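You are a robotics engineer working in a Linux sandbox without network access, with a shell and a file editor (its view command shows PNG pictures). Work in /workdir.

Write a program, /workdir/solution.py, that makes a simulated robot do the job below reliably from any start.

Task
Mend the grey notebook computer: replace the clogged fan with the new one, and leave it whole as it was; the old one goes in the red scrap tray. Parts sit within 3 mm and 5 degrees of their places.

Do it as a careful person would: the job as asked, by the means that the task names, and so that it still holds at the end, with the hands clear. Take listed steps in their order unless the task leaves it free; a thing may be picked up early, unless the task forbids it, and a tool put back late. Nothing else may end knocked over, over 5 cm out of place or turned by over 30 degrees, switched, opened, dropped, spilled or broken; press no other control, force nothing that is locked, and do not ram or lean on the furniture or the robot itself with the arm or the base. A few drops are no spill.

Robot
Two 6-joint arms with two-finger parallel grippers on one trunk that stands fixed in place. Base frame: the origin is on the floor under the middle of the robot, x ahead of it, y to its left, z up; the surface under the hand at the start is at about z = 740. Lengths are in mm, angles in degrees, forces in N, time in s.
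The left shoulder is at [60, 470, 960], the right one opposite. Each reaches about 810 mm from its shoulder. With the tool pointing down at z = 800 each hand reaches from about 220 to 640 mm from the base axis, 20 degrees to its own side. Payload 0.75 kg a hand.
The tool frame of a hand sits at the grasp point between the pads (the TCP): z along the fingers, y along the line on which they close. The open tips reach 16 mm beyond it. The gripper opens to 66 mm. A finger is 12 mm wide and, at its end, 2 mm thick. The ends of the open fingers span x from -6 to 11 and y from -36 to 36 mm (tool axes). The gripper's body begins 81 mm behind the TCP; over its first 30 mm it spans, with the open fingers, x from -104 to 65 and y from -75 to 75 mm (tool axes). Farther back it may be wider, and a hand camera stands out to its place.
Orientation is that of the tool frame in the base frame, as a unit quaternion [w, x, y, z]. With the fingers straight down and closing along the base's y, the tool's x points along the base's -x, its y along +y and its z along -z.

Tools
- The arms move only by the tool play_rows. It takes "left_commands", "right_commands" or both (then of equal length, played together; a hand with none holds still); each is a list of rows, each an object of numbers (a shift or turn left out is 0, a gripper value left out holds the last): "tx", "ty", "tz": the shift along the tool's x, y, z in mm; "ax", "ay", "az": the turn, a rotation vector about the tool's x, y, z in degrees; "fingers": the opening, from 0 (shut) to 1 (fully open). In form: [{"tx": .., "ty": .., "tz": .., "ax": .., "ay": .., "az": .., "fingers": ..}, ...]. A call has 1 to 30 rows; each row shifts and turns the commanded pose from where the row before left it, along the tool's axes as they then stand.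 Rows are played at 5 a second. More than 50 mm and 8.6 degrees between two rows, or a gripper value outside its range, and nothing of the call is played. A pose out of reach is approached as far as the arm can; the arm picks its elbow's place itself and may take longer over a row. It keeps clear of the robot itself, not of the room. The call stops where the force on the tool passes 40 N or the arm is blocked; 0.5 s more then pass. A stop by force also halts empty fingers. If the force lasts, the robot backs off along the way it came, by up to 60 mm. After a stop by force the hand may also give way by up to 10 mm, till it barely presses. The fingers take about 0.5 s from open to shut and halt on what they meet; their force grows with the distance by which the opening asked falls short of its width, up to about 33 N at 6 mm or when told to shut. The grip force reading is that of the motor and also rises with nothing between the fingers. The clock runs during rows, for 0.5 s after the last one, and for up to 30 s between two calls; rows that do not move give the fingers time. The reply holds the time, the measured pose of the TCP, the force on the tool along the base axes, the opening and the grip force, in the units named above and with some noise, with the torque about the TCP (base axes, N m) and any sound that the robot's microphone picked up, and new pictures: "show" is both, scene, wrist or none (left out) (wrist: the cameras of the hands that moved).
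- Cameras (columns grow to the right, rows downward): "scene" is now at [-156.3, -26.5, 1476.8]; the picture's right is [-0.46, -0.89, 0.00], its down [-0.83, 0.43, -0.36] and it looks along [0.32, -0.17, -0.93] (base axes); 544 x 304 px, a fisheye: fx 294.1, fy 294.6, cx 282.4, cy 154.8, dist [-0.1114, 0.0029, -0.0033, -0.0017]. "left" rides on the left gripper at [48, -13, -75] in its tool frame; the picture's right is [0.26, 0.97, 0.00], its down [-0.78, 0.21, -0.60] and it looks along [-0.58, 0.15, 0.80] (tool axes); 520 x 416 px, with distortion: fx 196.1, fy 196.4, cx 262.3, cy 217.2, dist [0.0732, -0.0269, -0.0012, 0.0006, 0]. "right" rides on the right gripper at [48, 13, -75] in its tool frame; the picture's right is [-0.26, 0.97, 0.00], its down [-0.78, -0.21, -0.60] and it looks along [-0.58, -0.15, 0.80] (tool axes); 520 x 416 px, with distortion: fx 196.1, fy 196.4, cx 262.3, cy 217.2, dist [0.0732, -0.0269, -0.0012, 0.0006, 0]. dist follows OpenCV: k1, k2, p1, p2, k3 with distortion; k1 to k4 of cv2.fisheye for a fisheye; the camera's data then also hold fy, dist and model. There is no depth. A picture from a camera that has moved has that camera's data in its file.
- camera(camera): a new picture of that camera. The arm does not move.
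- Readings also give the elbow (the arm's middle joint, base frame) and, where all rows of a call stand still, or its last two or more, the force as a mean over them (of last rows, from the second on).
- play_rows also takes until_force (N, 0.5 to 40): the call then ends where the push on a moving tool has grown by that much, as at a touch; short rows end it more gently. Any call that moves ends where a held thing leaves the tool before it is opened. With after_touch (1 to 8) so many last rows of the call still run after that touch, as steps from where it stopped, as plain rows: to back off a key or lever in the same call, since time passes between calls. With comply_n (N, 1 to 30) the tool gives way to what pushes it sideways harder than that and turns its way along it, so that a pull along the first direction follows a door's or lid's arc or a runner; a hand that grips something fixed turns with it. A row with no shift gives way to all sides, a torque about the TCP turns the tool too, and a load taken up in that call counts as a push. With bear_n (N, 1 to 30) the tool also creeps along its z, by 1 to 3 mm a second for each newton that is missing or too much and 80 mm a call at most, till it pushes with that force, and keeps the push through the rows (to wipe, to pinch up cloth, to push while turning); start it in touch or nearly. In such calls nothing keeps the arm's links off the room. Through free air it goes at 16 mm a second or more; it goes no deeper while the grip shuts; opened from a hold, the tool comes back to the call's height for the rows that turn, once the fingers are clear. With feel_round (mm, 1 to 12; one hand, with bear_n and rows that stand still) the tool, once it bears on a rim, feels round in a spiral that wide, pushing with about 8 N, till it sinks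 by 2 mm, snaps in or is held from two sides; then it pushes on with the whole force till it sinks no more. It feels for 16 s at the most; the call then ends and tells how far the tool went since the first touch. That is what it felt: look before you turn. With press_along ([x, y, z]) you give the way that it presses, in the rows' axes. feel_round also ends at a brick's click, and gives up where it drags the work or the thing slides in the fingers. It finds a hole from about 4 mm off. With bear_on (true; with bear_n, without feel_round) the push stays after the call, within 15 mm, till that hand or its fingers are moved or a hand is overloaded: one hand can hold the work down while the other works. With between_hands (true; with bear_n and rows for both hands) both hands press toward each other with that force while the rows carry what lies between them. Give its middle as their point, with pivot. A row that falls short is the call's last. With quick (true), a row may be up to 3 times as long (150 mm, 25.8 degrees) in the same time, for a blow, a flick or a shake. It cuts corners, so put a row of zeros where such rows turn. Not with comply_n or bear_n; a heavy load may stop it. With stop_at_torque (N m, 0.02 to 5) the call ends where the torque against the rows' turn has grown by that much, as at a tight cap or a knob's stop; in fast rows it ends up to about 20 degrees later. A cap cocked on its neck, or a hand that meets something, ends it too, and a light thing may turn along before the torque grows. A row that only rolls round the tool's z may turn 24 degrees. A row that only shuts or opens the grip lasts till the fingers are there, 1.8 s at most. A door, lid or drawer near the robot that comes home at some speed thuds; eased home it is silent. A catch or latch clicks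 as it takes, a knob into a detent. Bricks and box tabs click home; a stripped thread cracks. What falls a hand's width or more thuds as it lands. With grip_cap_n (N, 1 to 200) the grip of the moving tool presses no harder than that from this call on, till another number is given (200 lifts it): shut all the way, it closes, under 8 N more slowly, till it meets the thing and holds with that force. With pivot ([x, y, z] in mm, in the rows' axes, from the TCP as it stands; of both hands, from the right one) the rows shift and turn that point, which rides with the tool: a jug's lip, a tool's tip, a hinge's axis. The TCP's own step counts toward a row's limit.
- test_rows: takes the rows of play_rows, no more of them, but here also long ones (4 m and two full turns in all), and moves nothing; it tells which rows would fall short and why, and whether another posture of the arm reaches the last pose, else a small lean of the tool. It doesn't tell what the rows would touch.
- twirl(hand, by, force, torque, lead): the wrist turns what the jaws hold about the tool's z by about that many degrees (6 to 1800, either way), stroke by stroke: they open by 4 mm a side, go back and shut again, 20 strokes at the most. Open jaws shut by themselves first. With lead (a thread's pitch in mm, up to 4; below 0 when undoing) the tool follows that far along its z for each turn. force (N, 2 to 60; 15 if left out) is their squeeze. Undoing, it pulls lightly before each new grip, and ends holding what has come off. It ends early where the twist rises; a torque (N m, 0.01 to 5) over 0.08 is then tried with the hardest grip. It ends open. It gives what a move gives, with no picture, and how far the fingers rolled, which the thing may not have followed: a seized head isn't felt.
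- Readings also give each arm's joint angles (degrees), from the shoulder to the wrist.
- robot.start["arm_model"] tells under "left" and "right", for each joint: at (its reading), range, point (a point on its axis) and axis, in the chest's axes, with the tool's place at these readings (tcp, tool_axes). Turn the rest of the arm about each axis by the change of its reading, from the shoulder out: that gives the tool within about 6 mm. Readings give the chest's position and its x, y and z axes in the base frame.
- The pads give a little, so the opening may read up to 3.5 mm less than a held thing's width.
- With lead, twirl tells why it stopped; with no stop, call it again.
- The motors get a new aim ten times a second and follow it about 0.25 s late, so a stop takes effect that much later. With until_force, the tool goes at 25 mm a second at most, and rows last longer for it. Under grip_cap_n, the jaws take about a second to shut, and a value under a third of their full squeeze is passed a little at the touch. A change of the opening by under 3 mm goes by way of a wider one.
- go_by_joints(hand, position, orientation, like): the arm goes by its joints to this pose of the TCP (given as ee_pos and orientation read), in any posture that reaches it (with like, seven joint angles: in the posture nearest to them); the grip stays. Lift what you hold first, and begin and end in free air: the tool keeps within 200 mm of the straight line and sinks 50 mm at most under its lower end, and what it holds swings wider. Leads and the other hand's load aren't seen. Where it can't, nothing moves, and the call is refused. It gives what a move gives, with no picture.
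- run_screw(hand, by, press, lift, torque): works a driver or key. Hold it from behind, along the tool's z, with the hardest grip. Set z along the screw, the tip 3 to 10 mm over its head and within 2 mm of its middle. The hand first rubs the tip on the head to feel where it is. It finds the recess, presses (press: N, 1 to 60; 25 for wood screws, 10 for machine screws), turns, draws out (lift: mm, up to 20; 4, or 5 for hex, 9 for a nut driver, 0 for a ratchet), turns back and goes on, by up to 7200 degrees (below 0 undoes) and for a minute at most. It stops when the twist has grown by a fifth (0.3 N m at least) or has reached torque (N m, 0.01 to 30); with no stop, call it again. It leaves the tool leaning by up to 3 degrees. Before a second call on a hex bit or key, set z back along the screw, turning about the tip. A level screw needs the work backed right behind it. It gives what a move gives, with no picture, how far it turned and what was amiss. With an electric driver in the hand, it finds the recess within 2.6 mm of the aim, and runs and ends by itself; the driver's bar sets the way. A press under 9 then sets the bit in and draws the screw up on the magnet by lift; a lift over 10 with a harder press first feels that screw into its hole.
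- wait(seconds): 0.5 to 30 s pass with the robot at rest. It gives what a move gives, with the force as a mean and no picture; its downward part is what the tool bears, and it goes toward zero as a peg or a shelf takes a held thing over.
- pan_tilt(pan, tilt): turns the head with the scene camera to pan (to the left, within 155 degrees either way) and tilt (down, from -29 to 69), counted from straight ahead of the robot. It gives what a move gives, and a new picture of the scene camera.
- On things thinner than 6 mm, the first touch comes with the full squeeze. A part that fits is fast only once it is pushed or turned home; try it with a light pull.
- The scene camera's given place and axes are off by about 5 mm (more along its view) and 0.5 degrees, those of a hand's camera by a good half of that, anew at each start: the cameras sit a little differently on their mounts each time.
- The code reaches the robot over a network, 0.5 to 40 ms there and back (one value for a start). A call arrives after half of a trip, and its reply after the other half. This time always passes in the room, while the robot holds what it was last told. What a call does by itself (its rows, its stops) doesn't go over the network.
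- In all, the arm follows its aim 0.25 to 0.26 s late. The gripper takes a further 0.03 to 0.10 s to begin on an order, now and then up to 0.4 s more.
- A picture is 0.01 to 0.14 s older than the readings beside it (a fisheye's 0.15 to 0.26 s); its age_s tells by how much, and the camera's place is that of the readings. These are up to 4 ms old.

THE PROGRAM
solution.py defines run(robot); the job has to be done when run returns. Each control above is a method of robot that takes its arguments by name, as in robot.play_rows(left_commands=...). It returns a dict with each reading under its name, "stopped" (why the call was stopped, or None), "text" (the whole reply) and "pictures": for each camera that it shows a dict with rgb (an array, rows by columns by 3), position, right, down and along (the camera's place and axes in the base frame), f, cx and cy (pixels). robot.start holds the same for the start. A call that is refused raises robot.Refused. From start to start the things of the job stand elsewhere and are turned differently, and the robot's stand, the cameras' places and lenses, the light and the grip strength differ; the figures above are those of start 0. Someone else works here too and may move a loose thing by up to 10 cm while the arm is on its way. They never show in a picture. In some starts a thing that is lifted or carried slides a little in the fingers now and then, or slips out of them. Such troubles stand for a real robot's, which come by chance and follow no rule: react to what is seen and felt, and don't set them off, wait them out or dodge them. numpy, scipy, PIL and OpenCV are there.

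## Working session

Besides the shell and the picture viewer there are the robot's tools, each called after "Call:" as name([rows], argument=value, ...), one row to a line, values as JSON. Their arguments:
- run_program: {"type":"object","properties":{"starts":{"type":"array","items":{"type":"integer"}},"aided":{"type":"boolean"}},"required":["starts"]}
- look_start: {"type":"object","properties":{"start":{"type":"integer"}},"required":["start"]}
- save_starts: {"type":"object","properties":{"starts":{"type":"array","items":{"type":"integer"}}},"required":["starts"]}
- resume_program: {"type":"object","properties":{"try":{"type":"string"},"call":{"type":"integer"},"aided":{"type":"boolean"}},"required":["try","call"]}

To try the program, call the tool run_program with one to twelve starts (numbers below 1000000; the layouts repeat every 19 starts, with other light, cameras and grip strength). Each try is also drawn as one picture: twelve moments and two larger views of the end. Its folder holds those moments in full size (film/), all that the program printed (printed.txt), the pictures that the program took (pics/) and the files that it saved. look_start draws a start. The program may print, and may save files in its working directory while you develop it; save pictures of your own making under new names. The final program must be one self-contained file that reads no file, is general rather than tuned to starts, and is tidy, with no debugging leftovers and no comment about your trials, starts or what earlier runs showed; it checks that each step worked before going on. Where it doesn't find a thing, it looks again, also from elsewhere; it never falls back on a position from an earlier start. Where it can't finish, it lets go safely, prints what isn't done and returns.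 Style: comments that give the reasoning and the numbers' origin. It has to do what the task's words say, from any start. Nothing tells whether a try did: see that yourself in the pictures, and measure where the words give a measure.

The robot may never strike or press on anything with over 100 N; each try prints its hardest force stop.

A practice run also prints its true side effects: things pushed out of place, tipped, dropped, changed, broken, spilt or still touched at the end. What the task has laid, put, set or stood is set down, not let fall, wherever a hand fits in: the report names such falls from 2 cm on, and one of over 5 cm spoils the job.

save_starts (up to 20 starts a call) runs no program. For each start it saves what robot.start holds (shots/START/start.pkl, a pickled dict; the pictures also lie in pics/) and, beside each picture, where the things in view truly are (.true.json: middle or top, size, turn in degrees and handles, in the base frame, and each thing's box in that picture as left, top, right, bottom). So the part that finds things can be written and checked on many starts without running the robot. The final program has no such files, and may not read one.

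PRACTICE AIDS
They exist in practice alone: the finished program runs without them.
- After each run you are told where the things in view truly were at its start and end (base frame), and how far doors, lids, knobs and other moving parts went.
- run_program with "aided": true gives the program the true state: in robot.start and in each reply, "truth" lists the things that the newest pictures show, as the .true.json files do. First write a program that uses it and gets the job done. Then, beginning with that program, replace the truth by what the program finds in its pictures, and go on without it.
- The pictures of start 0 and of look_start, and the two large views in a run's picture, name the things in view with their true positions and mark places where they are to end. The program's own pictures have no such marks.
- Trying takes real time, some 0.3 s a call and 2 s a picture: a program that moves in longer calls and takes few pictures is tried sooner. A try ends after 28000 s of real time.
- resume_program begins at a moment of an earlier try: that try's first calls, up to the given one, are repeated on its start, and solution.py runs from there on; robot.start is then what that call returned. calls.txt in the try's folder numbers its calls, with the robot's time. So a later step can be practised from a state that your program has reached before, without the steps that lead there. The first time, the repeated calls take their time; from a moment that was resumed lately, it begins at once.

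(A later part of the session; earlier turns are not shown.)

View /tmp/slips.png

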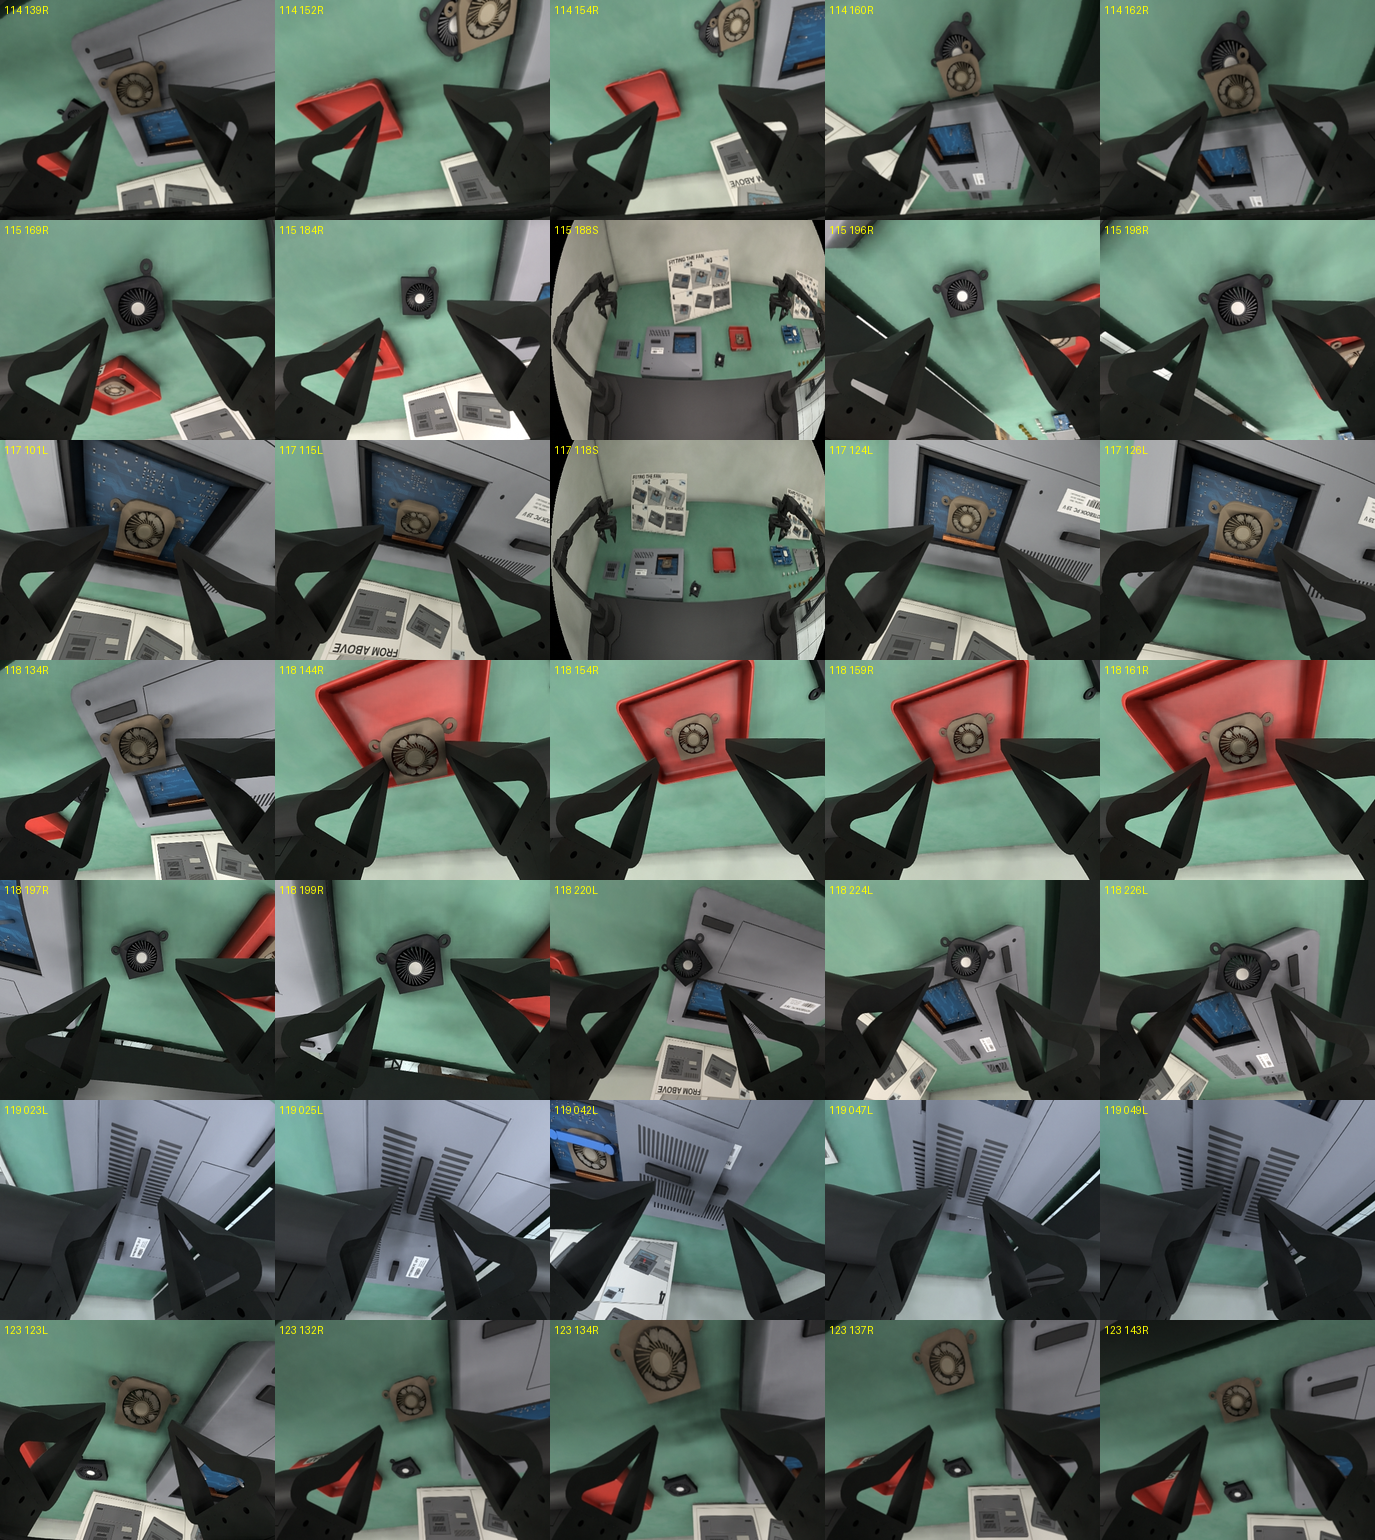

